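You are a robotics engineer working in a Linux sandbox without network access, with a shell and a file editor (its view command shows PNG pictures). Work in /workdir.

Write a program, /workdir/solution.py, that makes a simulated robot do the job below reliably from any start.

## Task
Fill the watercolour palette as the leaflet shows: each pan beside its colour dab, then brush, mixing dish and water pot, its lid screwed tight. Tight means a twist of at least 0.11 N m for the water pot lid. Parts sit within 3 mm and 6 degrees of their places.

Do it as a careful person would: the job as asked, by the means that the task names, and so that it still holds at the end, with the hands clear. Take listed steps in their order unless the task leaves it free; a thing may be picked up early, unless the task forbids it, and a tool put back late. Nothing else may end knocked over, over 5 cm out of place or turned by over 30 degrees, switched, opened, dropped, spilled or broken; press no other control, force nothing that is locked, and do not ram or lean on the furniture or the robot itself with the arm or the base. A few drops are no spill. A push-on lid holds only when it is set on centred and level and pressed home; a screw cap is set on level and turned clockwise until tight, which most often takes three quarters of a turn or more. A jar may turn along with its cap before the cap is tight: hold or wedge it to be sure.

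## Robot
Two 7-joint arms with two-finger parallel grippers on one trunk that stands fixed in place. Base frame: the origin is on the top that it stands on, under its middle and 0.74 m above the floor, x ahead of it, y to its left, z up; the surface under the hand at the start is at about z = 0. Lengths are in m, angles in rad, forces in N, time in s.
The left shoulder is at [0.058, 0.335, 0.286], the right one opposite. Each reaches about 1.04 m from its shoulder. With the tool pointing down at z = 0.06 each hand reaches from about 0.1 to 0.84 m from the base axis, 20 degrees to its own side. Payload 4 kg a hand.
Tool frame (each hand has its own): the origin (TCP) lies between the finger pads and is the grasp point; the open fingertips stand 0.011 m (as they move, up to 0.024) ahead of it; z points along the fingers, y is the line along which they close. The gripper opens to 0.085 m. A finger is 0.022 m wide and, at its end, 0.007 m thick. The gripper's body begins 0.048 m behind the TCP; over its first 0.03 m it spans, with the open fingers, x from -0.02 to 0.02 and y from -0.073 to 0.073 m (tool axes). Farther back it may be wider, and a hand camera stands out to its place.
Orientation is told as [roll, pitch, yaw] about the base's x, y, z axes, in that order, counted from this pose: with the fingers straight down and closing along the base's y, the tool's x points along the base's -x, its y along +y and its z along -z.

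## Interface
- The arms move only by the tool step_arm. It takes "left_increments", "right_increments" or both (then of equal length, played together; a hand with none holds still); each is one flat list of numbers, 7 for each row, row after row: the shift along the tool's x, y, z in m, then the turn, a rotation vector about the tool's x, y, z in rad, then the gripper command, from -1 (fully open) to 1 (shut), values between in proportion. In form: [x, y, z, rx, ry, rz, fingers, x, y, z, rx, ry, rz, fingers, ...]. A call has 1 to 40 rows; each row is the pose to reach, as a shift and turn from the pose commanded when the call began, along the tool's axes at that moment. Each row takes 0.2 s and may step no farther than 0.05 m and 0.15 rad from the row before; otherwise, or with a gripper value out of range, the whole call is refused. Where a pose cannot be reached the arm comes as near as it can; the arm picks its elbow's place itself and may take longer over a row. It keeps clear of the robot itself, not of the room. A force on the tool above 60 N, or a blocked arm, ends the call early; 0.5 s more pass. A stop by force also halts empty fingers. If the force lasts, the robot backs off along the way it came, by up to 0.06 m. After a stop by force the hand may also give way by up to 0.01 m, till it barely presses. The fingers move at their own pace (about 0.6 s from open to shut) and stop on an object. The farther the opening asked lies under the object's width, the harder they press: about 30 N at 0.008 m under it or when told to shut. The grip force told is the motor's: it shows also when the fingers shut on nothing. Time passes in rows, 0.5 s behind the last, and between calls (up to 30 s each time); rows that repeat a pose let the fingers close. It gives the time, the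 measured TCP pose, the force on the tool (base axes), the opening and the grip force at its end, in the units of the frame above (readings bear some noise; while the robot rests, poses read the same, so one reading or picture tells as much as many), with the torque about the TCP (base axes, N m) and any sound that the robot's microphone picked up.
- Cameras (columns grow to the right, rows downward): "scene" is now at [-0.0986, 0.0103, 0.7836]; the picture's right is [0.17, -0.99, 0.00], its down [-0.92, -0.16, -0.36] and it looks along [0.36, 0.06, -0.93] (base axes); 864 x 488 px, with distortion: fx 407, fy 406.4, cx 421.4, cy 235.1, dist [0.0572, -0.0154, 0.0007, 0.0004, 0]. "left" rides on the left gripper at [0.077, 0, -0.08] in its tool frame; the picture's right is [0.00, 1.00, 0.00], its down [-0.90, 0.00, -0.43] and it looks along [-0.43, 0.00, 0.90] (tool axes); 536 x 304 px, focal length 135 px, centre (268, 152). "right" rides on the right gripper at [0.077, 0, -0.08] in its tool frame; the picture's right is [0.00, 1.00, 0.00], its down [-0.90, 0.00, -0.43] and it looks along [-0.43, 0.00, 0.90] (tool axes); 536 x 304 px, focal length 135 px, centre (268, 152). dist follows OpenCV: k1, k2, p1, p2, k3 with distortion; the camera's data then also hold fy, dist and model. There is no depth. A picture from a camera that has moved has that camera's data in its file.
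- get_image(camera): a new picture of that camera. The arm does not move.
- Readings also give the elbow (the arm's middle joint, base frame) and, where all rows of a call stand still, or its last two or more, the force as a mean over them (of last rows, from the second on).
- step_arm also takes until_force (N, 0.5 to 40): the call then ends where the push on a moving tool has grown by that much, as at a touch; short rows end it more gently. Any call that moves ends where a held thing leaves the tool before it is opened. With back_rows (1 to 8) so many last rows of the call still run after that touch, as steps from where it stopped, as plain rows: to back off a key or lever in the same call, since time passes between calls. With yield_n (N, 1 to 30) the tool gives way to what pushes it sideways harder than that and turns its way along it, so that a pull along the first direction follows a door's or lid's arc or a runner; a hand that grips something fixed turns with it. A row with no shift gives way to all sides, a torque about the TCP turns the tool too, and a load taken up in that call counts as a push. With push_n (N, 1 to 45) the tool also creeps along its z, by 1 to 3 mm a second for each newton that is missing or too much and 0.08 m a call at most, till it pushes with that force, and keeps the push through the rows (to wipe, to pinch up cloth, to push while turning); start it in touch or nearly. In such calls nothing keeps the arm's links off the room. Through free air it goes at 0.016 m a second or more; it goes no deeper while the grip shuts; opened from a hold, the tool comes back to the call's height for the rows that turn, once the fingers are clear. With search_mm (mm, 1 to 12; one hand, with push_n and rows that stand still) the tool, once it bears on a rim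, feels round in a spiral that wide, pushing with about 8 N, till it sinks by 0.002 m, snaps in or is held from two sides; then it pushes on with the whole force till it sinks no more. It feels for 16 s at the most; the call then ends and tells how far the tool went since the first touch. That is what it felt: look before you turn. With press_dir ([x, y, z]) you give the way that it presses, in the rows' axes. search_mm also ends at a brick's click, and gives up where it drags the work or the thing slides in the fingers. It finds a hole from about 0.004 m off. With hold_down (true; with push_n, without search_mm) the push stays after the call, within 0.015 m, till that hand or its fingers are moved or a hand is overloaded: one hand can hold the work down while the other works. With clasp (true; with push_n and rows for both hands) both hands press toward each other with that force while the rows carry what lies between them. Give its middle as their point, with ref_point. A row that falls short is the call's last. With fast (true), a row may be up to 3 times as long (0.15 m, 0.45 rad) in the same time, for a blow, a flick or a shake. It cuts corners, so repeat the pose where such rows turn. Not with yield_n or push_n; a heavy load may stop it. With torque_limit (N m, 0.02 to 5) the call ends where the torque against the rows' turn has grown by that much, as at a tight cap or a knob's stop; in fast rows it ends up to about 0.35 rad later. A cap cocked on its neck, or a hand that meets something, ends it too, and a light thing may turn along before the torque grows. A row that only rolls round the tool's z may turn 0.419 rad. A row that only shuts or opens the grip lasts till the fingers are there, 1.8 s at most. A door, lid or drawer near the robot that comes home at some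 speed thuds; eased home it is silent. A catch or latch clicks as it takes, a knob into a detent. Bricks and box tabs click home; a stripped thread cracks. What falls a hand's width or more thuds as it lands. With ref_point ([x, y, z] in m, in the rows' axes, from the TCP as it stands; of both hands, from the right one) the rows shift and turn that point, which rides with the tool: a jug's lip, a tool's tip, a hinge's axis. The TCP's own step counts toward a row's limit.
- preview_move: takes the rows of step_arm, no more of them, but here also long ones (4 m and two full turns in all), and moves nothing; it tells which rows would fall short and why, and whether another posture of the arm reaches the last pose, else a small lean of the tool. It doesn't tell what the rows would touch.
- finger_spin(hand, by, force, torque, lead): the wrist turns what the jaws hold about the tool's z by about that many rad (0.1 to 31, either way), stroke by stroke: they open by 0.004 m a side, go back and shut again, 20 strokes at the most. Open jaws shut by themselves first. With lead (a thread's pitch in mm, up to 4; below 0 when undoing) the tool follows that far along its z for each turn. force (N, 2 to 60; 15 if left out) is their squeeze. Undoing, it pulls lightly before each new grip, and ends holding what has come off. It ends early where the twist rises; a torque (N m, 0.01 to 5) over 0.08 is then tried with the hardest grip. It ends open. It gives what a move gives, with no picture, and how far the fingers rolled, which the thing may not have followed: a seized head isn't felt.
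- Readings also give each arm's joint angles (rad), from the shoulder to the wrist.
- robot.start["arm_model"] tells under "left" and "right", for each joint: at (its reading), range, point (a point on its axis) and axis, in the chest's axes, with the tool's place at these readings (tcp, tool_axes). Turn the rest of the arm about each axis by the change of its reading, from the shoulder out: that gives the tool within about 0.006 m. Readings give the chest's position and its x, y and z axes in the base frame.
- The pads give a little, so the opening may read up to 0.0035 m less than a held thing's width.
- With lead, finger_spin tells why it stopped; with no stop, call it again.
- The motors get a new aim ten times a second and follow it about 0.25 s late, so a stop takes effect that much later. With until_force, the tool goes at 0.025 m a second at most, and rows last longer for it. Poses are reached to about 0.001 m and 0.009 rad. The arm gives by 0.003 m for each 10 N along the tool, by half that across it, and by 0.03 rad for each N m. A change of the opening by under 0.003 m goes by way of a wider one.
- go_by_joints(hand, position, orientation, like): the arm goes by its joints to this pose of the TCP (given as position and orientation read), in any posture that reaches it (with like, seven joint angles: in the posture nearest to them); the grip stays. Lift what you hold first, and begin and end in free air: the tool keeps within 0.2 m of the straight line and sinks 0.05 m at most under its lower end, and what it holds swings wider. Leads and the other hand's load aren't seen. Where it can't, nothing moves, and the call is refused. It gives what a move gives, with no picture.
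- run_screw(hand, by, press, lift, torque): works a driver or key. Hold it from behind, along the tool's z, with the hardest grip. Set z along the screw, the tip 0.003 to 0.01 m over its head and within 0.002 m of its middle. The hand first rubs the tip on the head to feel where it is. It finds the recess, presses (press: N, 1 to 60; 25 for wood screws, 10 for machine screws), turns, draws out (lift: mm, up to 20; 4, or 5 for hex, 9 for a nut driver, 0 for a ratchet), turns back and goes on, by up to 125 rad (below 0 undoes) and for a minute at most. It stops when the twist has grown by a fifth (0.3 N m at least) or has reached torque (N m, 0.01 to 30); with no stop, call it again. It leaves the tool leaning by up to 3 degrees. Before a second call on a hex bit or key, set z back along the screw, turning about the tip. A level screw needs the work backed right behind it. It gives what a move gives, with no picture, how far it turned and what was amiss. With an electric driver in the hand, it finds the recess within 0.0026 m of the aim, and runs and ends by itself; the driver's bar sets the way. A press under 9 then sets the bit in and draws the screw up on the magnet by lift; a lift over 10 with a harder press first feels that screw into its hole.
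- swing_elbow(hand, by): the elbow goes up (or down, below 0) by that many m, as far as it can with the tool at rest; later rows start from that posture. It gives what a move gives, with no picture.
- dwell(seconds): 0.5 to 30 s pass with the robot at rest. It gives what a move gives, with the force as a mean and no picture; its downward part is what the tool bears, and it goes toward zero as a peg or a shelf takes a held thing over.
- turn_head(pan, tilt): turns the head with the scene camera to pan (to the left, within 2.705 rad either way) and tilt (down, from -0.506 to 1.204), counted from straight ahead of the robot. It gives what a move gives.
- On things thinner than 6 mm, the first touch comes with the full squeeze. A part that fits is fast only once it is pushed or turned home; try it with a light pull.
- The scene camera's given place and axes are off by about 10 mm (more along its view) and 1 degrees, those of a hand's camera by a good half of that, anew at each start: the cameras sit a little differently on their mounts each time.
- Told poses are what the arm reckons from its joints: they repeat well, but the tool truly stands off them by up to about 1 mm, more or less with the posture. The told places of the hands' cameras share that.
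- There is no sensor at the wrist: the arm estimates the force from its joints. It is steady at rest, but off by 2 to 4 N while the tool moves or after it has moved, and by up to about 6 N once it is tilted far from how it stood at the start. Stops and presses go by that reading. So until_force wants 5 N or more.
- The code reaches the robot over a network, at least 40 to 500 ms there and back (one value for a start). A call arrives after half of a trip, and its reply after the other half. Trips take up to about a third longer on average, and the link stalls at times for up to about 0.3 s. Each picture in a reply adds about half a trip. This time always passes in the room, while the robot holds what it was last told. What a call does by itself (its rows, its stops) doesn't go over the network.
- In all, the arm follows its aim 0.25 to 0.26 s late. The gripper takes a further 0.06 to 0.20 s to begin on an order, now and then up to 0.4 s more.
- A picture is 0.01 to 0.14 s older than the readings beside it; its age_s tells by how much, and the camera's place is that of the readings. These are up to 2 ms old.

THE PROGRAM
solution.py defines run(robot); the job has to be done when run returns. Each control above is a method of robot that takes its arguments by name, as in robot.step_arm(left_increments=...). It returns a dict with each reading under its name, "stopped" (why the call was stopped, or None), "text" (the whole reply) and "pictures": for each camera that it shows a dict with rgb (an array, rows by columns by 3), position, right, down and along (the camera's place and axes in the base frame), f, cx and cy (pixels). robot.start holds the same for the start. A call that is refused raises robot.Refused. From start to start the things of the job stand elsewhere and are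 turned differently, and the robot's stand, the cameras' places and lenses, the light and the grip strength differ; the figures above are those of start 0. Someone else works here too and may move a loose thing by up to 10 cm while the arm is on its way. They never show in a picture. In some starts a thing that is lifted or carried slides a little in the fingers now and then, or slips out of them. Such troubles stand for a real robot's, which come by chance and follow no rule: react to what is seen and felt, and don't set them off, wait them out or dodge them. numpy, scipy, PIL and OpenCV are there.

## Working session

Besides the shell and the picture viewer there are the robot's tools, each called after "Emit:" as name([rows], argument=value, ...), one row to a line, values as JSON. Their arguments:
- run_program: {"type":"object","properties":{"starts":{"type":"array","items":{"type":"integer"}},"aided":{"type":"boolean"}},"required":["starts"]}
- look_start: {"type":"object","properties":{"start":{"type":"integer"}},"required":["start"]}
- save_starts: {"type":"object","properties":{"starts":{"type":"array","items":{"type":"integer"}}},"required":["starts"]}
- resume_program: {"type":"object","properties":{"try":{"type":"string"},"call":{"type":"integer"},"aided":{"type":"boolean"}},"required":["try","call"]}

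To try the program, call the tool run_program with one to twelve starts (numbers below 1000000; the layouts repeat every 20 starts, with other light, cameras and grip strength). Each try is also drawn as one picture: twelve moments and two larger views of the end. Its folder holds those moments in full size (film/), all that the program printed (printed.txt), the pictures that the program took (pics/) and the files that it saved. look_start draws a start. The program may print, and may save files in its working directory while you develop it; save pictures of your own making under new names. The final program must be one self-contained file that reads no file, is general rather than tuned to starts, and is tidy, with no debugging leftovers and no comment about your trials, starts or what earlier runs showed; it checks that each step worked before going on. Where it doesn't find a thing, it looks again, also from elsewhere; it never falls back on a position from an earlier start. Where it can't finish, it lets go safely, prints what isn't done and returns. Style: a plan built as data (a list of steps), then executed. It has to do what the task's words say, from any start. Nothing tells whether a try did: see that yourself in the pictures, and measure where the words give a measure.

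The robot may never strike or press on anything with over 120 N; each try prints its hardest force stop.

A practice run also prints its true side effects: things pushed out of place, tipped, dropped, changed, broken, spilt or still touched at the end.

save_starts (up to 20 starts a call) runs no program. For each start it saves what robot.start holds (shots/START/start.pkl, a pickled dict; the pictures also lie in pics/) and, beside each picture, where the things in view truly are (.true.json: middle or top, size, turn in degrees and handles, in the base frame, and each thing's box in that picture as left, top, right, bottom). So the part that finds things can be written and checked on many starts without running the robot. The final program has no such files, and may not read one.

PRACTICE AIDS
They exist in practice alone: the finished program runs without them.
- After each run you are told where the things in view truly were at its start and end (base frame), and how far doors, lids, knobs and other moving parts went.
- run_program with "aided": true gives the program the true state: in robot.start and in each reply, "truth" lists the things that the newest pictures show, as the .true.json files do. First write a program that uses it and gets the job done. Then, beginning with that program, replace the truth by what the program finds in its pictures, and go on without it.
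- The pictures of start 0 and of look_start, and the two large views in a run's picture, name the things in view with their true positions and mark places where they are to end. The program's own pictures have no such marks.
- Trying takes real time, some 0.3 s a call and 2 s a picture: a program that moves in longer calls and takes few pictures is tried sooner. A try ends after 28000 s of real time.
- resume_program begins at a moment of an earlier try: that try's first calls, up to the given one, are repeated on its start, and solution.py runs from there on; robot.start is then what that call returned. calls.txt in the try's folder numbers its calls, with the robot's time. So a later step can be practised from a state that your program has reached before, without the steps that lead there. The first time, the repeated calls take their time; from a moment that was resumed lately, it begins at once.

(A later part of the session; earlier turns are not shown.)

```bash
cd /workdir; cat dev/p8*.py
```

```text
# ---------------------------------------------------------------- keeping track of things

POST = [Solid(frame(), (0.064, 0.064, 0.03), True, 0.02),
        Solid(frame((0.005, 0, 0)), (0.07, 0.03, 0.1), berth=0.02),
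        rod(np.zeros(3), np.array([-0.09, 0, 0.5]), 0.035)]
TABLE = Solid(frame((0, 0, -0.5)), (2, 2, 0.501))
LIKELY, CONCEIVABLE = 5.5, 11
LOOKOUTS = np.r_[lattice([0.08], [0.47, 0.2, -0.2, -0.47], [0]), lattice([0.27, 0.5], [0.4, -0.2, -0.5], [0]),
                 lattice([0.2, 0.42], [0.1], [0])]


class Bench:
    """What is known about the things on the table, and the ways to find out more."""

    def __init__(self, robot):
        self.robot = robot
        self.arms = [Arm(robot, "left", 1), Arm(robot, "right", -1)]
        self.head = Camera()
        self.palette = None
        self.boards, self.fixtures, self.hindrances, self.bumps = [], [], [], []
        self.loose, self.placed = {}, set()
        self.refuted, self.fallen = [], {}
        self.tight = False

    def place_of(self, name):
        return self.palette @ PLACES[name]

    def poses(self):
        return {**{name: guess.pose for name, guess in self.loose.items()},
                **{name: self.place_of(name) for name in self.placed}}

    def ground(self, point):
        """The height of the palette, board or table under a point."""
        for pose, corners in [(self.palette, TRAY), *((board, BOARD) for board in self.boards)]:
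            local = (point[:2] - pose[:2, 3]) @ pose[:2, :2]
            if min(*(corners[0, :2] - local), *(local - corners[2, :2])) > 0.004:
                return corners[0, 2]
        return 0.0

    def possible(self, kind, pose, sure=()):
        """Whether a part could lie at this pose, given the parts that are in place or otherwise sure."""
        floor = FLOOR if self.ground(pose[:3, 3]) == FLOOR else 0
        parts = [solid for name, at in self.poses().items() for solid in part_solids(name, at)
                 if name in (*self.placed, *sure) and {kind, KINDS[name]} != {POT, LID}]
        core = apply(pose, np.concatenate([share * kind.corners for share in (0, 0.3, 0.6)]))
        return (-0.004 < kind.bottom(levelled(pose)) - floor < 0.046
                and Room(POST + self.fixtures + parts).gaps(core).min() > -0.004)

    def sits(self, found):
        """Whether a measured part is in its place."""
        kind = KINDS[found.name]
        off = inverse(self.place_of(found.name)) @ found.pose
        turn = 0 if kind.round else abs(wrap(yaw_of(off) * kind.symmetry)) / kind.symmetry
        proud = apply(off, kind.corners * (1, 1, 0))[:, 2].max()
        aside, above = (0.002, 0.0038) if kind is BRUSH else (0.0024, 0.0025)
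        return (np.hypot(*off[:2, 3]) < aside and proud < above and turn < 0.1 and tilt_of(off) < 0.2
                and (kind is not LID or self.tight))

    def sits_as_well(self, views, found):
        """Whether a part that is measured just off its place fits the views no worse when put there."""
        place = self.place_of(found.name)
        if apart(found.pose, place) > 0.005 or tilt_of(found.pose) > TIPPED:
            return False
        pose, matched = fit_part(views, found.name, place, spread(0.0007, 0.0002, 0.005, 0.02), 1)
        return 1 - matched < found.cost + 0.04 and self.sits(Guess(found.name, pose, 0))

    def room(self, arm=None, without=None, boards=True):
        """Everything that an arm has to keep clear of."""
        solids = [TABLE, *POST, *self.fixtures, *self.hindrances]
        solids += [] if self.palette is None else palette_solids(self.palette)
        solids += [s for board in self.boards if boards for s in board_solids(board)]
        solids += [s for other in self.arms for s in other.solids(other is not arm)]
        solids += [s for name, pose in self.poses().items() if name != without for s in part_solids(name, pose)]
        return Room(solids)

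    def travel(self, arm, tool, opening=None):
        arm.travel(tool, self.room(arm), opening)

    def park(self, *arms):
        for arm in arms:
            if steps_between(arm.aim, arm.home, 0.02) > 1:
                self.travel(arm, arm.home, LOOK_OPENING)
                arm.untangle()

    def use(self, arm):
        self.park(*(other for other in self.arms if other is not arm or other.tangled()))
        self.arm = arm

    def nearest_arm(self, point):
        def cost(arm):
            distance = np.linalg.norm(point[:2] - arm.shoulder[:2])
            return max(0, 0.3 - distance, 3 * (distance - 0.52)) + 0.1 * (arm is not self.arm)

        return min(self.arms, key=cost)

    def look_from(self, tool, opening=LOOK_OPENING):
        self.travel(self.arm, tool, opening)
        return self.arm.look()

    def look_at(self, point, offsets, wish=lambda tool, ray: 0):
        return self.look_from(vantage(self.arm, self.room(self.arm), point, offsets, wish))

    def overview(self, pan=0.0, tilt=1.15):
        self.park(*self.arms)
        self.robot.turn_head(pan=pan, tilt=tilt)
        return View(self.robot.get_image(camera="scene")["pictures"]["scene"], self.head)

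    def survey(self):
        """Find the palette, calibrate all cameras on it and list what lies around it."""
        view = self.sight_palette()
        sightings = [(view, trace_dabs(view, self.palette))]
        fit_camera(self.head, sightings, self.palette, True)
        self.note_fixtures(view)
        for arm in reversed(self.arms):
            self.calibrate(arm)
        self.head.mount = fit_mount(sightings, self.palette, True)[0]
        view = self.overview()
        again = spot_palette(view)
        if again is not None and apart(again, self.palette) > 0.012:
            raise Setback("the palette has moved")
        self.head.colours = self.arm.camera.colours
        self.note_fixtures(view)
        self.take_stock(view)

    def sight_palette(self):
        for pan in (0.0, 0.5, -0.5):
            view = self.overview(pan)
            palette = spot_palette(view)
            if palette is not None and len(trace_dabs(view, palette)) >= 3:
                self.palette = palette
                return view
        raise Setback("the palette is not to be seen")

    def note_fixtures(self, view):
        leaflet = find_leaflet(view, self.palette)
        self.boards = find_boards(view)
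        self.fixtures = [Solid(flat(x, y, 0), (0.023, 0.023, z), True, 0.015) for x, y, z in find_clutter(view)]
        self.fixtures += wall_solids(find_wall(view, self.palette))
        self.fixtures += [] if leaflet is None else leaflet_solids(leaflet)

    def calibrate(self, arm):
        """Learn a hand camera's mount from views of the dabs with the hand turned all ways."""
        self.use(arm)
        sightings = []
        twists = arm.side * np.array([-2.0, -1.0, 0.0, 1.0, 2.0, 1.5, 0.5, -0.5, -1.5])
        for twist, spot in zip(twists, itertools.cycle((0, 2, 0, 3, 0))):
            try:
                view = self.look_at(apply(self.palette, UP * FLOOR), CLOSE[spot::len(IN_SIGHT)][1:],
                                    lambda tool, ray: 3 * abs(arm.twist(tool) - twist))
            except Setback:
                continue
            rough = spot_palette(view, self.palette[:2, 3], 0.12)
            dabs = {} if rough is None else trace_dabs(view, rough)
            if len(dabs) < 3:
                continue
            if fit_mount(sightings + [(view, dabs)], rough)[2] > 0.6:
                sightings = []
            sightings.append((view, dabs))
            arm.camera.mount, self.palette, _ = fit_mount(sightings, rough)
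            sightings = [(view, trace_dabs(view, self.palette) or dabs) for view, dabs in sightings]
            if len(sightings) == 5:
                self.palette = fit_camera(arm.camera, sightings, self.palette)
                return
        raise Setback(f"the {arm.name} camera's views of the palette do not agree")

    def track_palette(self, view):
        """Update the palette's pose from a view; tells whether it was seen."""
        palette = fit_palette(view, self.palette, 2)
        if palette is None:
            rough = spot_palette(view, self.palette[:2, 3], 0.13)
            palette = None if rough is None else fit_palette(view, rough, 5)
        if palette is not None:
            self.palette = palette
        return palette is not None

    def find_palette(self):
        """Look for the palette's dabs from above it, or else with the head."""
        view = self.look_at(self.palette[:3, 3], FAR, lambda tool, ray: 4 * unseen(tool, apply(self.palette, DABS)))
        if not self.track_palette(view):
            self.sight_palette()
            raise Setback("the palette has moved")

    def misses(self, guess):
        """How often a close look has not borne out a guess like this one."""
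        return sum(apart(miss.pose, guess.pose) < 0.015 for miss in self.refuted if miss.colour == guess.colour)

    def doubt(self, guess):
        """What speaks against a guess beyond its looks."""
        point = guess.pose[:3, 3]
        levels = {self.ground(beside) for beside in point + ring(0.03, 0, 8)}
        unpropped = (lean_of(guess.pose) > 0.2 and levels in ({0}, {BOARD_TOP})
                     and all(apart(guess.pose, pose) > 0.035 for pose in self.poses().values()))
        like_a_cell = guess.colour in ("white", "grey") and self.ground(point) == FLOOR
        by_fixture = Room(POST + self.fixtures).distances(point[None]).min() < 0.012
        doubt = 2.5 * self.misses(guess) + 2 * unpropped + 3 * like_a_cell + 1.5 * by_fixture
        if guess.colour == "white":
            doubt += 1.2 + min(self.misses(guess), 2) + 2 * (point[0] < 0.1)
        if guess.name in self.fallen:
            doubt += np.clip((apart(guess.pose, self.fallen[guess.name]) - 0.13) / 0.05, -1, 2)
        return doubt

    def candidates(self, view, name, limit, count):
        """Guesses at a part's pose from one view, their costs raised by all that speaks against them."""
        room = self.room(None if view.camera is self.head else self.arm)
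        guesses = [Guess(name, g.pose, g.cost + self.doubt(g)) for g in guess_poses(view, name, self.ground)]
        guesses = [g for g in guesses if g.cost < limit and self.placed.isdisjoint(self.overlapping(g))
                   and not room.hides(view.pose[:3, 3], g.pose[:3, 3] + UP * 0.005, 0.03)]
        for guess in sorted(guesses, key=lambda g: g.cost)[:count]:
            pose, matched = fit_part([view], name, guess.pose, spread(0.003, 0.001, 0.03, 0.2), 2)
            odd = view.camera is not self.head and KINDS[name].face(pose).rimmed and paint_in([view], pose) != name
            yield Guess(name, pose, guess.cost + 5 * (1 - matched) + 2 * odd)

    def adopt(self, guess, limit):
        """Take a part to lie where a guess says, unless it is accounted for or another is likelier there."""
        rivals = [self.loose[name].cost if name in self.loose else 0 for name in self.overlapping(guess)]
        if guess.cost < limit and all(2 * guess.cost + 1 - rival < limit for rival in rivals):
            if guess.name not in self.poses():
                self.loose[guess.name] = guess

    def take_stock(self, *views):
        """Note the likely places of the parts that are unaccounted for."""
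        guesses = [guess for name in KINDS if name not in self.poses()
                   for view in views for guess in self.candidates(view, name, LIKELY, 4)]
        for guess in sorted(guesses, key=lambda g: g.cost):
            self.adopt(guess, LIKELY)

    def overlapping(self, guess):
        """The other parts that are thought to be at the very place of this one."""
        return [name for name, pose in self.poses().items()
                if name != guess.name and np.linalg.norm((pose - guess.pose)[:3, 3] * (1, 1, 1.5)) < 0.016]

    def search(self, name):
        """Look for a part: with the head, then round where it fell, then all over the table."""
        def shows_it(view):
            guesses.extend(self.candidates(view, name, CONCEIVABLE, 10))
            self.take_stock(view)
            return self.confirm(name)

        guesses, overview = [], self.overview()
        self.note_fixtures(overview)
        if shows_it(overview):
            return
        rounds = [(LOOKOUTS, FAR, 25)]
        if name in self.fallen:
            rounds.insert(0, (apply(self.fallen[name], ring(0.06, 0, 4)), NEAR, 12))
            guesses += [Guess(name, self.fallen[name] @ frame(shift), LIKELY) for shift in ring(0.035, 0, 5)]
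        for points, offsets, count in rounds:
            for point in points:
                self.use(self.nearest_arm(point))
                with contextlib.suppress(Setback):
                    if shows_it(self.look_at(point, offsets)):
                        return
            untried = (guess for guess in sorted(guesses, key=lambda g: g.cost) if not self.misses(guess))
            for guess in itertools.islice(untried, count):
                self.adopt(guess, CONCEIVABLE)
                if self.confirm(name):
                    return
        self.refuted.clear()
        raise Setback("it is not to be seen")

    def confirm(self, name):
        """Take a close look at where a part is thought to be, if anywhere; tells whether it was found."""
        for _ in range(3):
            if name in self.loose:
                self.use(self.nearest_arm(self.loose[name].pose[:3, 3]))
                with contextlib.suppress(Setback):
                    self.measure(name, first=True)
                    return True
        self.loose.pop(name, None)
        return name in self.placed

    def measure(self, name, stance=None, first=False):
        """Measure a loose part in two close views, the first or the last from a given stance."""
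        known, arm = self.loose[name], self.arm
        point, axis = known.pose[:3, 3], known.pose[:3, 2]
        on_edge = abs(axis[2]) < 0.7
        axis = axis * np.sign(axis @ (eye_of(arm.aim) - point if on_edge else UP))
        corners = apply(known.pose, KINDS[name].corners)
        blind = known.pose[:3, 1] * (name == "brush")

        def from_front(tool, ray):
            return 10 * max(0, (0.45 if on_edge else 0.7) - axis @ ray) + 4 * unseen(tool, corners)

        def from_aside(tool, ray):
            alike = np.dot(*(unit(way - way @ blind * blind) for way in (ray, eye_of(stance.tool) - point)))
            return (from_front(tool, -ray if on_edge else ray) + arm.effort(tool, stance.tool)
                    + 30 * max(0, alike - 0.85))

        stance = stance or Stance(vantage(arm, self.room(arm), point, CLOSE, from_front), LOOK_OPENING, 0)
        looks = [lambda: self.look_at(point, CLOSE, from_aside), lambda: self.look_from(stance.tool, stance.opening)]
        views = [look() for look in (looks[::-1] if first else looks)]
        if apart(known.pose, self.palette) < 0.16:
            self.track_palette(max(views, key=lambda view: len(trace_dabs(view, self.palette))))
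        self.revise(views, known)
        self.note_neighbours(views, name, point)
        if name not in self.poses():
            self.refuted.append(known)
            self.take_stock(*views)
            raise Setback("it is not where it was thought to be")

    def revise(self, views, known, *sure):
        """Put what close views show in the place of a guess."""
        found = measure_part(views, known, self.ground, functools.partial(self.possible, sure=sure))
        if self.loose.get(known.name) is known:
            del self.loose[known.name]
        if found and found.name in PAINTS:
            if PAN.face(found.pose).colour:
                found.pose = paint_side(views, found.pose)
            else:
                found.name = paint_in(views, found.pose)
        if found is None or found.name in self.placed:
            return
        for name in self.overlapping(found):
            self.loose.pop(name, None)
        if self.sits(found) or self.sits_as_well(views, found):
            self.loose.pop(found.name, None)
            self.placed.add(found.name)
        else:
            self.loose[found.name] = settle(views, found, self.ground)

    def note_neighbours(self, views, name, point):
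        for other in [other for other in KINDS if other not in self.placed | {name}]:
            known = self.loose.get(other)
            if known and np.linalg.norm(known.pose[:3, 3] - point) < 0.07:
                if all(in_sight(view, other, known.pose) for view in views):
                    self.revise(views, known, name)
                if not self.overlapping(known) and any(
                        g.cost < 4 for view in views for g in guess_poses(view, other, self.ground, point, 0.08)):
                    self.loose.setdefault(other, known)
            else:
                for guess in guess_poses(views[-1], other, self.ground, point, 0.07)[:1]:
                    if guess.cost + self.doubt(guess) < 2.5 and guess.colour == other:
                        self.revise(views, guess, name)

    def free_spots(self, name, near, arm):
        """Level, free spots for a part, those near a point and handy for an arm first."""
        radius = np.hypot(*KINDS[name].half[:2]) + 0.01
        spots = lattice(np.arange(0.14, 0.46, 0.015), np.arange(-0.36, 0.36, 0.015), [0])
        rooms = self.room(self.arm, name, boards=False), Room([TABLE, *self.bumps])
        space = np.concatenate([room.distances(spots + UP * 0.01)[1:] for room in rooms]).min(0)
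        for board in self.boards:
            beyond = (abs(apply(inverse(board), spots)) - BOARD[0])[:, :2].max(1)
            spots[beyond < 0, 2] = BOARD_TOP
            space = np.minimum(space, abs(beyond))
        reach = np.linalg.norm(spots[:, :2] - arm.shoulder[:2], axis=1)
        costs = (np.linalg.norm(spots - near, axis=1) - 8 * np.minimum(space, radius + 0.025)
                 + 5 * np.maximum(abs(reach - 0.43) - 0.13, 0) + 5 * np.maximum(0.19 - np.hypot(*spots.T[:2]), 0))
        chosen = []
        for index in np.argsort(costs):
            if space[index] > min(radius, 0.04) and all(np.linalg.norm(spots[index] - c) > 0.08 for c in chosen):
                chosen.append(spots[index])
        return chosen
```

```bash
cd /workdir; cat dev/p4*.py
```

```text
# ---------------------------------------------------------------- finding parts

COMPASS = ring(1, 0, 24)[:, :2]
WORKSPACE = np.array([(-0.05, -0.75), (0.75, 0.75)])
REDNESS = (1, -2, 1)


@dataclass(eq=False)
class Blob:
    middle: np.ndarray
    extent: np.ndarray
    colour: np.ndarray
    flaw: float


@dataclass(eq=False)
class Guess:
    """A possible pose of a part; the lower the cost, the likelier it is."""
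    name: str
    pose: np.ndarray
    cost: float

    @property
    def colour(self):
        return KINDS[self.name].face(self.pose).colour or self.name


def centred(extent):
    """Middle of a convex shape, from its extents along COMPASS, and the extents about that middle."""
    middle = extent @ COMPASS * 2 / len(COMPASS)
    return middle, extent - middle @ COMPASS.T


def find_blobs(view):
    """Compact patches in the workspace that stand out in brightness or in hue."""
    if view.blobs is not None:
        return view.blobs
    colour = (view.rgb / view.camera.white).astype(np.float32)
    soft = cv2.GaussianBlur(colour, (0, 0), 0.5)
    red, green, blue = np.moveaxis(soft / (soft.sum(-1, keepdims=True) + 0.25), -1, 0)
    slope = np.sqrt(sum((cv2.Sobel(colour, cv2.CV_32F, *way) ** 2).sum(-1) for way in ((1, 0), (0, 1)))) / 8
    finder = cv2.MSER_create(delta=3, min_area=18, max_area=7000, max_variation=0.7, min_diversity=0.15)
    blobs = {}
    for channel in (210 * np.sqrt(soft.mean(-1)), 100 + 290 * (red - blue),
                    110 + 300 * (red - green), 100 + 360 * (green - blue)):
        for region, box in zip(*finder.detectRegions(np.clip(channel, 0, 255).astype(np.uint8))):
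            hull = cv2.convexHull(region)[:, 0]
            filled = len(region) / (cv2.contourArea(hull) + cv2.arcLength(hull, True) / 2 + 1)
            key = (*(box // 2), round(filled * 6))
            if key in blobs or view.clear[region[:, 1], region[:, 0]].mean() < 0.85:
                continue
            middle, extent = centred((hull @ COMPASS.T).max(0) + 0.4)
            place = view.on_level(middle, 0.015)[0, :2]
            if filled > 0.35 and (place > WORKSPACE[0]).all() and (place < WORKSPACE[1]).all():
                crisp = np.median(slope[hull[:, 1], hull[:, 0]])
                depth = (extent - (region - middle) @ COMPASS.T).min(1)
                core = region[depth >= min(2.0, np.median(depth))]
                blobs[key] = Blob(middle, extent, np.median(colour[core[:, 1], core[:, 0]], 0),
                                  2.5 * max(0, 0.92 - filled) + 0.04 / (crisp + 0.005))
    view.blobs = list(blobs.values())
    return view.blobs


def find_rims(view, bounds):
    """Bright rings of the size of the dish's rim, as blobs."""
    step, margin, height = 0.001, 26, 0.019
    xs, ys = (np.arange(low - 0.03, high + 0.03, step) for low, high in bounds.T)
    grid = lattice(xs, ys, [height]).reshape(len(xs), len(ys), 3)
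    top = pick(view.rgb.mean(-1), view.project(grid)) / np.float32(view.camera.white.mean())

    def shifted(offset):
        i, j = np.round(offset / step).astype(int) + margin
        return top[i:i + len(xs) - 2 * margin, j:j + len(ys) - 2 * margin]

    score = sum(np.clip(shifted(0.0205 * way) - np.maximum(shifted(0.0175 * way) - 0.02, shifted(0.0238 * way)),
                        -0.02, 0.07) for way in COMPASS) / (0.07 * len(COMPASS))
    rims = []
    for _ in range(3):
        _, peak, _, (j, i) = cv2.minMaxLoc(score)
        cv2.circle(score, (j, i), 15, 0, -1)
        centre = grid[i + margin, j + margin]
        if peak > 0.35:
            extent = (view.project(centre + ring(0.022, 0)) @ COMPASS.T).max(0)
            colour = np.median(view.colour_at(view.project(centre + ring(0.0205, 0))), 0)
            rims.append(Blob(*centred(extent), colour, 5 * max(0, 0.8 - peak)))
    return rims


def guess_poses(view, name, ground, near=None, within=0.05):
    """Poses of a part that would explain some blob, the likeliest first; ground(point) is a height."""
    kind, guesses = KINDS[name], []
    blobs = find_blobs(view)
    if kind is DISH:
        blobs = blobs + find_rims(view, WORKSPACE if near is None else near[:2] + [[-within], [within]])
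    if near is not None and blobs:
        places = view.on_level([blob.middle for blob in blobs], near[2])
        blobs = [b for b, place in zip(blobs, places) if np.linalg.norm(place - near) < within]
    for face in kind.faces if blobs else []:
        gaps = tone_gap(np.array([blob.colour for blob in blobs]), view.camera.colours[face.colour or name])
        shapes = face.outlines[0] @ face.turns.transpose(0, 2, 1)
        heights = -(kind.corners @ face.turns[:, 2].T).min(0)
        for blob, gap in zip(blobs, gaps):
            if gap > 0.17:
                continue
            level = ground(view.on_level(blob.middle, 0.02)[0])
            point = view.on_level(blob.middle, level + heights[0] + shapes[0, :, 2].mean())[0]
            scale = (view.project(point + np.eye(3) * 0.001) - view.project(point)) / 0.001
            offsets, extents = centred((shapes @ (scale @ COMPASS.T)).max(1))
            misfit = np.sqrt(((extents - blob.extent) ** 2).mean(1)) / (0.35 + 0.05 * blob.extent.mean())
            for rest, some in zip(face.rests, np.split(np.arange(len(misfit)), len(face.rests))):
                k = some[misfit[some].argmin()]
                if misfit[k] < 3.5:
                    place = view.on_level(blob.middle - offsets[k], level + heights[k])[0]
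                    cost = gap / 0.045 + misfit[k] + blob.flaw + min(1.5, 1.5 * np.linalg.norm(rest))
                    guesses.append(Guess(name, frame(place, face.turns[k]), cost))
    kept = []
    for guess in sorted(guesses, key=lambda g: g.cost):
        if not any(apart(guess.pose, k.pose) < 0.008 and np.allclose(guess.pose[2, :3], k.pose[2, :3]) for k in kept):
            kept.append(guess)
            if len(kept) == 30:
                break
    return kept


def edge_maps(view):
    """For each way of the COMPASS, how clearly an edge runs across it at or beside each pixel."""
    light = np.log(cv2.GaussianBlur(view.rgb, (0, 0), 0.8) + 15)
    slopes = np.stack([cv2.Scharr(light, cv2.CV_32F, *way) / 32 for way in ((1, 0), (0, 1))], -1)
    power = (slopes ** 2).sum((2, 3)) + 1e-9
    clarity = view.clear * power / (0.6 * power + 0.4 * cv2.blur(power, (5, 5)) + 0.002)
    return [cv2.dilate(clarity * (((slopes @ way) ** 2).sum(-1) / power) ** 16, np.ones((3, 3))) for way in COMPASS]


def sweep_poses(views, name, near):
    """Poses of a round part, flat, perched or propped up near a point, whose outline follows edges in all views."""
    def evidence(view, shapes):
        pixels = view.project(shapes)
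        outline = np.take_along_axis(pixels, (COMPASS @ pixels.transpose(0, 2, 1)).argmax(2)[..., None], 1)
        return np.mean([pick(*pair) for pair in zip(maps[view], outline.transpose(1, 0, 2))], 0)

    kind, span, guesses = KINDS[name], np.arange(-0.045, 0.046, 0.003), []
    spots, maps = near + lattice(span, span, [0]), {view: edge_maps(view) for view in views}
    for height, tilt, yaw in np.r_[lattice(np.arange(0, 0.04, 0.006), [0], [0]),
                                   lattice([0], (0.6, 1, 1.3), np.radians(range(0, 360, 20)))]:
        rest = flat(0, 0, 0, yaw) @ frame(turn=(tilt, 0, 0))
        rest = raised(rest, height - kind.bottom(rest))
        scores = np.prod([evidence(view, spots[:, None] + apply(rest, kind.corners)) for view in views], 0)
        guesses.append(Guess(name, frame(spots[scores.argmax()]) @ rest, -scores.max()))
    return sorted(guesses, key=lambda g: g.cost)[:6]


def cross_bearings(eyes, poses):
    """A brush's pose from two poses that each look right from one eye."""
    normal = np.cross(poses[1][:3, 1], poses[1][:3, 3] - eyes[1])
    rays = apply(poses[0], lattice([0], [-0.05, 0.05], [0])) - eyes[0]
    tip, butt = eyes[0] + rays * np.clip((eyes[1] - eyes[0]) @ normal / (rays @ normal), 0.5, 2)[:, None]
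    x, y, z = unit(butt - tip)
    return flat(*(tip + butt) / 2, np.arctan2(-x, y)) @ frame(turn=(np.arcsin(z), 0, 0))


def outline_points(view, shape, pose):
    """Points (in the part's frame) along a shape's outline in a view, and their outward normals."""
    pixels = view.project(apply(pose, shape))
    order = cv2.convexHull(pixels.astype(np.float32), returnPoints=False)[:, 0]
    onward = np.roll(order, -1)
    sides = pixels[onward] - pixels[order]
    ends = np.r_[0, np.cumsum(np.linalg.norm(sides, axis=1) + 1e-6)]
    count = int(np.clip(ends[-1] / 1.6, 24, 200))
    along = np.interp((np.arange(count) + 0.5) * ends[-1] / count, ends, np.arange(len(ends)))
    side, share = along.astype(int), (along % 1)[:, None]
    return shape[order[side]] * (1 - share) + shape[onward[side]] * share, unit(sides[side, ::-1] * (1, -1))


def find_edges(view, name, face, pose, search, shades):
    """Match a part's outline to the edges in a view: points, normals, edge pixels and weights."""
    points, normals = map(np.concatenate, zip(*(outline_points(view, s, pose) for s in face.outlines)))
    pixels = view.project(apply(pose, points))
    step = 0.25
    across = np.arange(-search - 4, search + 4.01, step)
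    rays = pixels[:, None] + normals[:, None] * across[:, None]
    colours = view.colour_at(rays)
    colour = view.camera.colours[face.colour or name]
    change = np.roll(colours, -2, 1) - np.roll(colours, 2, 1)
    slope = np.maximum(change @ unit(1.05 - colour), 0) if face.rimmed else np.linalg.norm(change, axis=-1)
    slope[:, :5] = slope[:, -5:] = 0
    unlike = tone(colours)[:, :, None] - tone(np.outer(shades, colour))
    own = 1 / (1 + (unlike ** 2 @ (1, 1, 1, 0.5)).min(-1) / face.tolerance ** 2)
    inside, outside = np.roll(own, 5, 1), np.roll(own, -4, 1)
    strength = np.sqrt(slope) * inside ** 2 * np.clip(1 + inside - outside, 0.3, 2)
    each = np.arange(len(points))
    shifts = lattice(*[np.arange(-search, search + 0.01, 0.5)] * 2, [0])[:, :2]
    shifts = shifts[np.linalg.norm(shifts, axis=1) <= search]
    columns = np.round((shifts @ normals.T - across[0]) / step).astype(int)
    expected = across[columns[strength[each, columns].sum(1).argmax()]]
    peaks = (slope >= np.roll(slope, 1, 1)) & (slope > np.roll(slope, -1, 1))
    score = strength * peaks * np.exp(-((across - expected[:, None]) / 1.8) ** 2)
    best = np.clip(score.argmax(1), 5, len(across) - 6)
    window = best[:, None] + np.arange(-3, 4)
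    crest = np.maximum(slope[each[:, None], window] - 0.5 * slope[each, best, None], 1e-9)
    found = pixels + normals * ((crest * across[window]).sum(1) / crest.sum(1))[:, None]
    weights = np.clip(slope[each, best] / 0.04 - 0.5, 0, 1) * np.clip(inside[each, best] * 4 - 0.6, 0, 1)
    return points, normals, found, weights


def fit_part(views, name, pose, spread, search, held=False):
    """Fit a part's pose to its outline in the views; gives it and the least share that matched.

    spread: how far the pose may be off, as three shifts and three turns in the base's axes,
    or in the tool's for a part that is held, and so lies in the fingers' shadow.
    """
    face = KINDS[name].face(pose)
    anchor = frame(pose[:3, 3], views[0].tool[:3, :3] if held else np.eye(3))
    if name == "brush":
        anchor, spread = pose, spread * (1, 1, 1, 1, 0, 1)
    local = inverse(anchor) @ pose
    bias, slack = (0.3, 0.25) if face.rimmed else (0, 0.1)
    x = np.zeros(6 + 3 * len(views))

    def posed(x):
        return anchor @ frame(x[:3] * spread[:3], x[3:6] * spread[3:]) @ local

    def misses(x):
        now = posed(x)
        return [((view.project(apply(now, points)) + 0.1 * own[:2] - found) * normals).sum(1) - bias - slack * own[2]
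                for view, own, (points, normals, found, _) in zip(views, x[6:].reshape(-1, 3), edges)]

    def errors(x):
        return np.concatenate([m * e[3] * s for m, e, s in zip(misses(x), edges, shown)])

    shades, units = (1, 0.45, 0.2) if held else (1, 0.55), np.eye(len(x))
    for reach, scale in ((search, 2.0), (1, 1.2), (0, 0.7), (0, 0.45)):
        edges = [find_edges(view, name, face, posed(x), reach, shades) for view in views]
        shown = [view.shows(e[2]) | held for view, e in zip(views, edges)]
        for _ in range(3):
            error = errors(x)
            slopes = np.array([(errors(x + d) - error) / 0.01 for d in units * 0.01])
            weighted = slopes / (1 + (error / max(scale, 1.5 * np.median(abs(error)))) ** 2) * 2
            x = x - np.linalg.solve(weighted @ slopes.T + units, weighted @ error + x)
    matched = [((abs(m) < 0.7) * e[3] * s).sum() / max(s.sum(), 0.7 * len(s))
               for m, e, s in zip(misses(x), edges, shown)]
    pose = align_brush(views, posed(x)) if name == "brush" else posed(x)
    return pose, min(matched) - 0.05 * max(0, abs(x[6:]).max() - 5)


def along_brush(view, pose, ys, aside=0.0, above=0.0):
    """The colours on a line beside or in front of a brush's axis, and where that line shows."""
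    toward = unit(apply(inverse(pose), view.pose[:3, 3]) * (1, 0, 1))
    pixels = view.project(apply(pose, lattice([0], ys, [0]) + above * toward + aside * np.cross(toward, (0, 1, 0))))
    return view.colour_at(pixels), view.shows(pixels)


def align_brush(views, pose):
    """A brush's pose, slid along itself onto its red handle and turned with its tip the right way."""
    def handle_shows(view):
        colours, shown = along_brush(view, pose, np.mean(HANDLE) + shifts)
        return shown * (np.clip(colours @ REDNESS / (colours.sum(1) + 0.05), 0, 0.3) - 0.15)

    def tip_shows(view, pose):
        (left, tip, right), shown = zip(*(along_brush(view, pose, HANDLE[0] - np.linspace(0.006, 0.032, 20), aside)
                                          for aside in (-0.0065, 0, 0.0065)))
        contrast = np.linalg.norm([left - tip, right - tip], axis=2).min(0)
        contrast /= np.linalg.norm(left + right, axis=1) + 0.1
        return np.all(shown, 0) @ (np.minimum(contrast, 0.25) - 0.09)

    shifts = np.arange(-100, 101) * 0.001
    covered = np.convolve(sum(map(handle_shows, views)), np.ones(95), "same")
    pose = pose @ frame((0, shifts[np.argmax(covered - abs(shifts))], 0))
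    pose = max(pose, pose @ flat(0, sum(HANDLE), 0, np.pi), key=lambda p: sum(tip_shows(view, p) for view in views))
    shifts, found, weights = np.linspace(-0.008, 0.008, 65), [0], [0.01]
    for view in views:
        colours, shown = zip(*(along_brush(view, pose, HANDLE[0] + shifts, aside, 0.0036)
                               for aside in (-0.0015, 0, 0.0015)))
        rise = np.gradient(sum(colours) @ REDNESS)
        found.append(np.average(shifts, weights=np.maximum(rise - 0.3 * rise.max(), 1e-9)))
        slant = unit(apply(inverse(pose), view.pose[:3, 3]) - (0, HANDLE[0], 0))[1]
        weights.append(np.all(shown) / (0.15 + slant ** 2))
    return pose @ frame((0, np.average(found, weights=weights), 0))


def spread(level, height, tilt, yaw):
    return np.array([level, level, height, tilt, tilt, yaw]) + 1e-6


def facing(view, pose, normal):
    return pose[:3, :3] @ normal @ unit(view.pose[:3, 3] - pose[:3, 3])


def top_colour(view, pan):
    points = apply(pan, lattice(np.linspace(-0.01, 0.01, 7), np.linspace(-0.005, 0.005, 4), [0.0062]))
    return np.median(view.colour_at(view.project(points)), 0)


def paint_in(views, pan):
    """The name of the paint in a pan, judged against its white rim; None if it is no paint."""
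    rims = apply(pan, [along_sides(oblong(0.0145 + d, 0.009 + d, 0.0055), 8) for d in np.linspace(-8e-4, 8e-4, 5)])
    gaps = dict.fromkeys([*PAINTS, None], 0)
    for view in views:
        colour = top_colour(view, pan) / (np.percentile(view.colour_at(view.project(rims)).mean(-1).max(0), 65) + 0.01)
        for name in gaps:
            gaps[name] += tone_gap(colour, view.camera.colours.get(name, np.ones(3))) / len(views)
    name = min(gaps, key=gaps.get)
    return name if gaps[name] < 0.15 else None


def paint_side(views, pan):
    """The pose of a pan that stands on an edge, turned so that its top is where the paint shows."""
    def whiteness(pose):
        view = max(views, key=lambda view: facing(view, pose, UP))
        colour = top_colour(view, pose) + 0.01
        return colour.min() ** 2 / colour.max() if facing(view, pose, UP) > 0.25 else 0.085

    return min(pan, pan @ frame(turn=np.pi * np.array(PAN.face(pan).normal)), key=whiteness)


def mouth_side(views, kind, pose):
    """The pose of a hollow part, turned so that its mouth is at the end that shows a shaded inner wall."""
    radius, height, contrast = kind.mouth
    votes = 0.1 * len(views) * (abs(pose[2, 2]) < 0.7)
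    for view in views:
        eye = unit(apply(inverse(pose), view.pose[:3, 3]))
        rim = ring(radius, np.copysign(height, eye[2]))
        arcs = rim[rim[:, :2] @ unit(eye[:2]) < -0.3 * radius] * np.linspace((0.45, 0.45, 1), (1, 1, 1), 8)[:, None]
        light = np.log(view.colour_at(view.project(apply(pose, arcs))).mean(-1) + 0.01)
        if abs(eye[2]) > 0.3:
            votes += np.sign(eye[2] * height) * (min(np.ptp(np.median(light - light[-1], 1)), 0.9) - contrast)
    return pose if votes >= 0 else pose @ frame(turn=OVER)


def in_sight(view, name, pose):
    return view.shows(view.project(apply(pose, KINDS[name].face(pose).outlines[0]))).all()


def levelled(pose):
    """The pose turned so that its steepest axis is plumb."""
    steepest = abs(pose[2, :3]).argmax()
    across = np.cross(pose[:3, steepest] * np.sign(pose[2, steepest]), UP)
    turn = frame(turn=unit(across) * np.arcsin(np.linalg.norm(across)))
    return frame(pose[:3, 3], (turn @ pose)[:3, :3])


def casts_shade(views, pan):
    """Whether the upright sides of a tipped pan look darker than its top, as those of a solid thing do."""
    def light(view, normal):
        points = PAN.half * (normal + lattice(*[[-0.6, 0, 0.6]] * 3) * (normal == 0))
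        return view.colour_at(view.project(apply(pan, points))).min(-1)

    top, normals = np.array(PAN.face(pan).normal), np.r_[np.eye(3), -np.eye(3)]
    darker = [light(view, normal) < 0.92 * np.median(light(view, top)) for view in views for normal in normals
              if normal @ top == 0 and facing(view, pan, normal) > 0.2]
    return bool(darker) and np.mean(darker) > 0.6


def looks_cream(view, dish):
    """Whether a dish is of a warmer colour than the palette, whose empty seat has much the same outline."""
    red, _, blue = view.colour_at(view.project(apply(dish, np.r_[0.9 * DISH.corners, 0.5 * DISH.corners]))).T
    return np.median((red - blue) / (red + 0.05)) > 0.07


def measure_part(views, known, ground, possible):
    """A part's pose from close views of where it is thought to be; None if it is not there."""
    kind, near = KINDS[known.name], known.pose[:3, 3]

    def guesses():
        yield known
        nearby = [[g for g in guess_poses(view, known.name, ground, near) if possible(kind, g.pose)][:4]
                  for view in views]
        yield from sorted(sum(nearby, []), key=lambda g: g.cost)
        if kind is BRUSH and all(nearby):
            pose = cross_bearings([view.pose[:3, 3] for view in views], [some[0].pose for some in nearby])
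            yield Guess("brush", pose, 0)
        if kind.round and (best is None or best.cost > 0.35):
            yield from sweep_poses(views, known.name, np.r_[near[:2], ground(near)])
        if kind is POT and best and tilt_of(best.pose) > TIPPED:
            yield from [Guess("pot", best.pose @ frame(turn=turn), 0) for turn in (ON_SIDE, ON_END, OVER)]
        if kind is PAN and best and tilt_of(best.pose) > 2.5:  # a pan's rim has the same outline as its underside
            upright = best.pose @ frame(turn=OVER)
            yield Guess(paint_in(views, upright) or "grey", upright, 0)

    best = None
    for guess in guesses():
        pose, matched = fit_part(views, guess.name, guess.pose, spread(0.005, 0.006, 0.15, 0.2), 5)
        if kind.face(pose) is not kind.face(guess.pose):
            continue
        if matched < 0.85 or kind is not PAN:
            pose = mouth_side(views, kind, pose) if kind.mouth else pose
            pose, matched = fit_part(views, guess.name, pose, spread(0.005, 0.006, 0.2, 0.2), 2)
        face = kind.face(pose)
        cost = 1 - matched + 0.15 * (tilt_of(pose) > 1)
        if (matched > (0.75 if kind is PAN and tilt_of(pose) > TIPPED else 0.5)
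                and (best is None or cost < best.cost - 0.02) and possible(kind, pose)
                and (face.normal is None or all(facing(view, pose, face.normal) > 0.15 for view in views))
                and (not face.rimmed or paint_in(views, pose))
                and (kind is not DISH or matched > 0.75 or all(looks_cream(view, pose) for view in views))
                and (not face.colour or ground(pose[:3, 3]) < FLOOR or casts_shade(views, pose))):
            best = Guess(guess.name, pose, cost)
            if cost < 0.15:
                break
    return best


def settle(views, guess, ground):
    """Lay a measured part level, and on the ground, where the views leave room for that."""
    name, kind = guess.name, KINDS[guess.name]
    lean = lean_of(guess.pose) * kind.half.max()
    pose, matched = fit_part(views, name, levelled(guess.pose), spread(0.003, 0.003, 0, 0.1), 1)
    sunk = ground(pose[:3, 3]) - kind.bottom(pose)
    if lean > (0.0026 if 1 - matched < guess.cost + 0.06 or abs(sunk) < 0.001 else 0.0016):
        return Guess(name, raised(guess.pose, max(0, -kind.bottom(guess.pose))), guess.cost)
    if -0.003 < sunk < 0.0045:
        pose, _ = fit_part(views, name, raised(pose, sunk), spread(0.003, 0, 0, 0.1), 1)
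    return Guess(name, pose, guess.cost)
```

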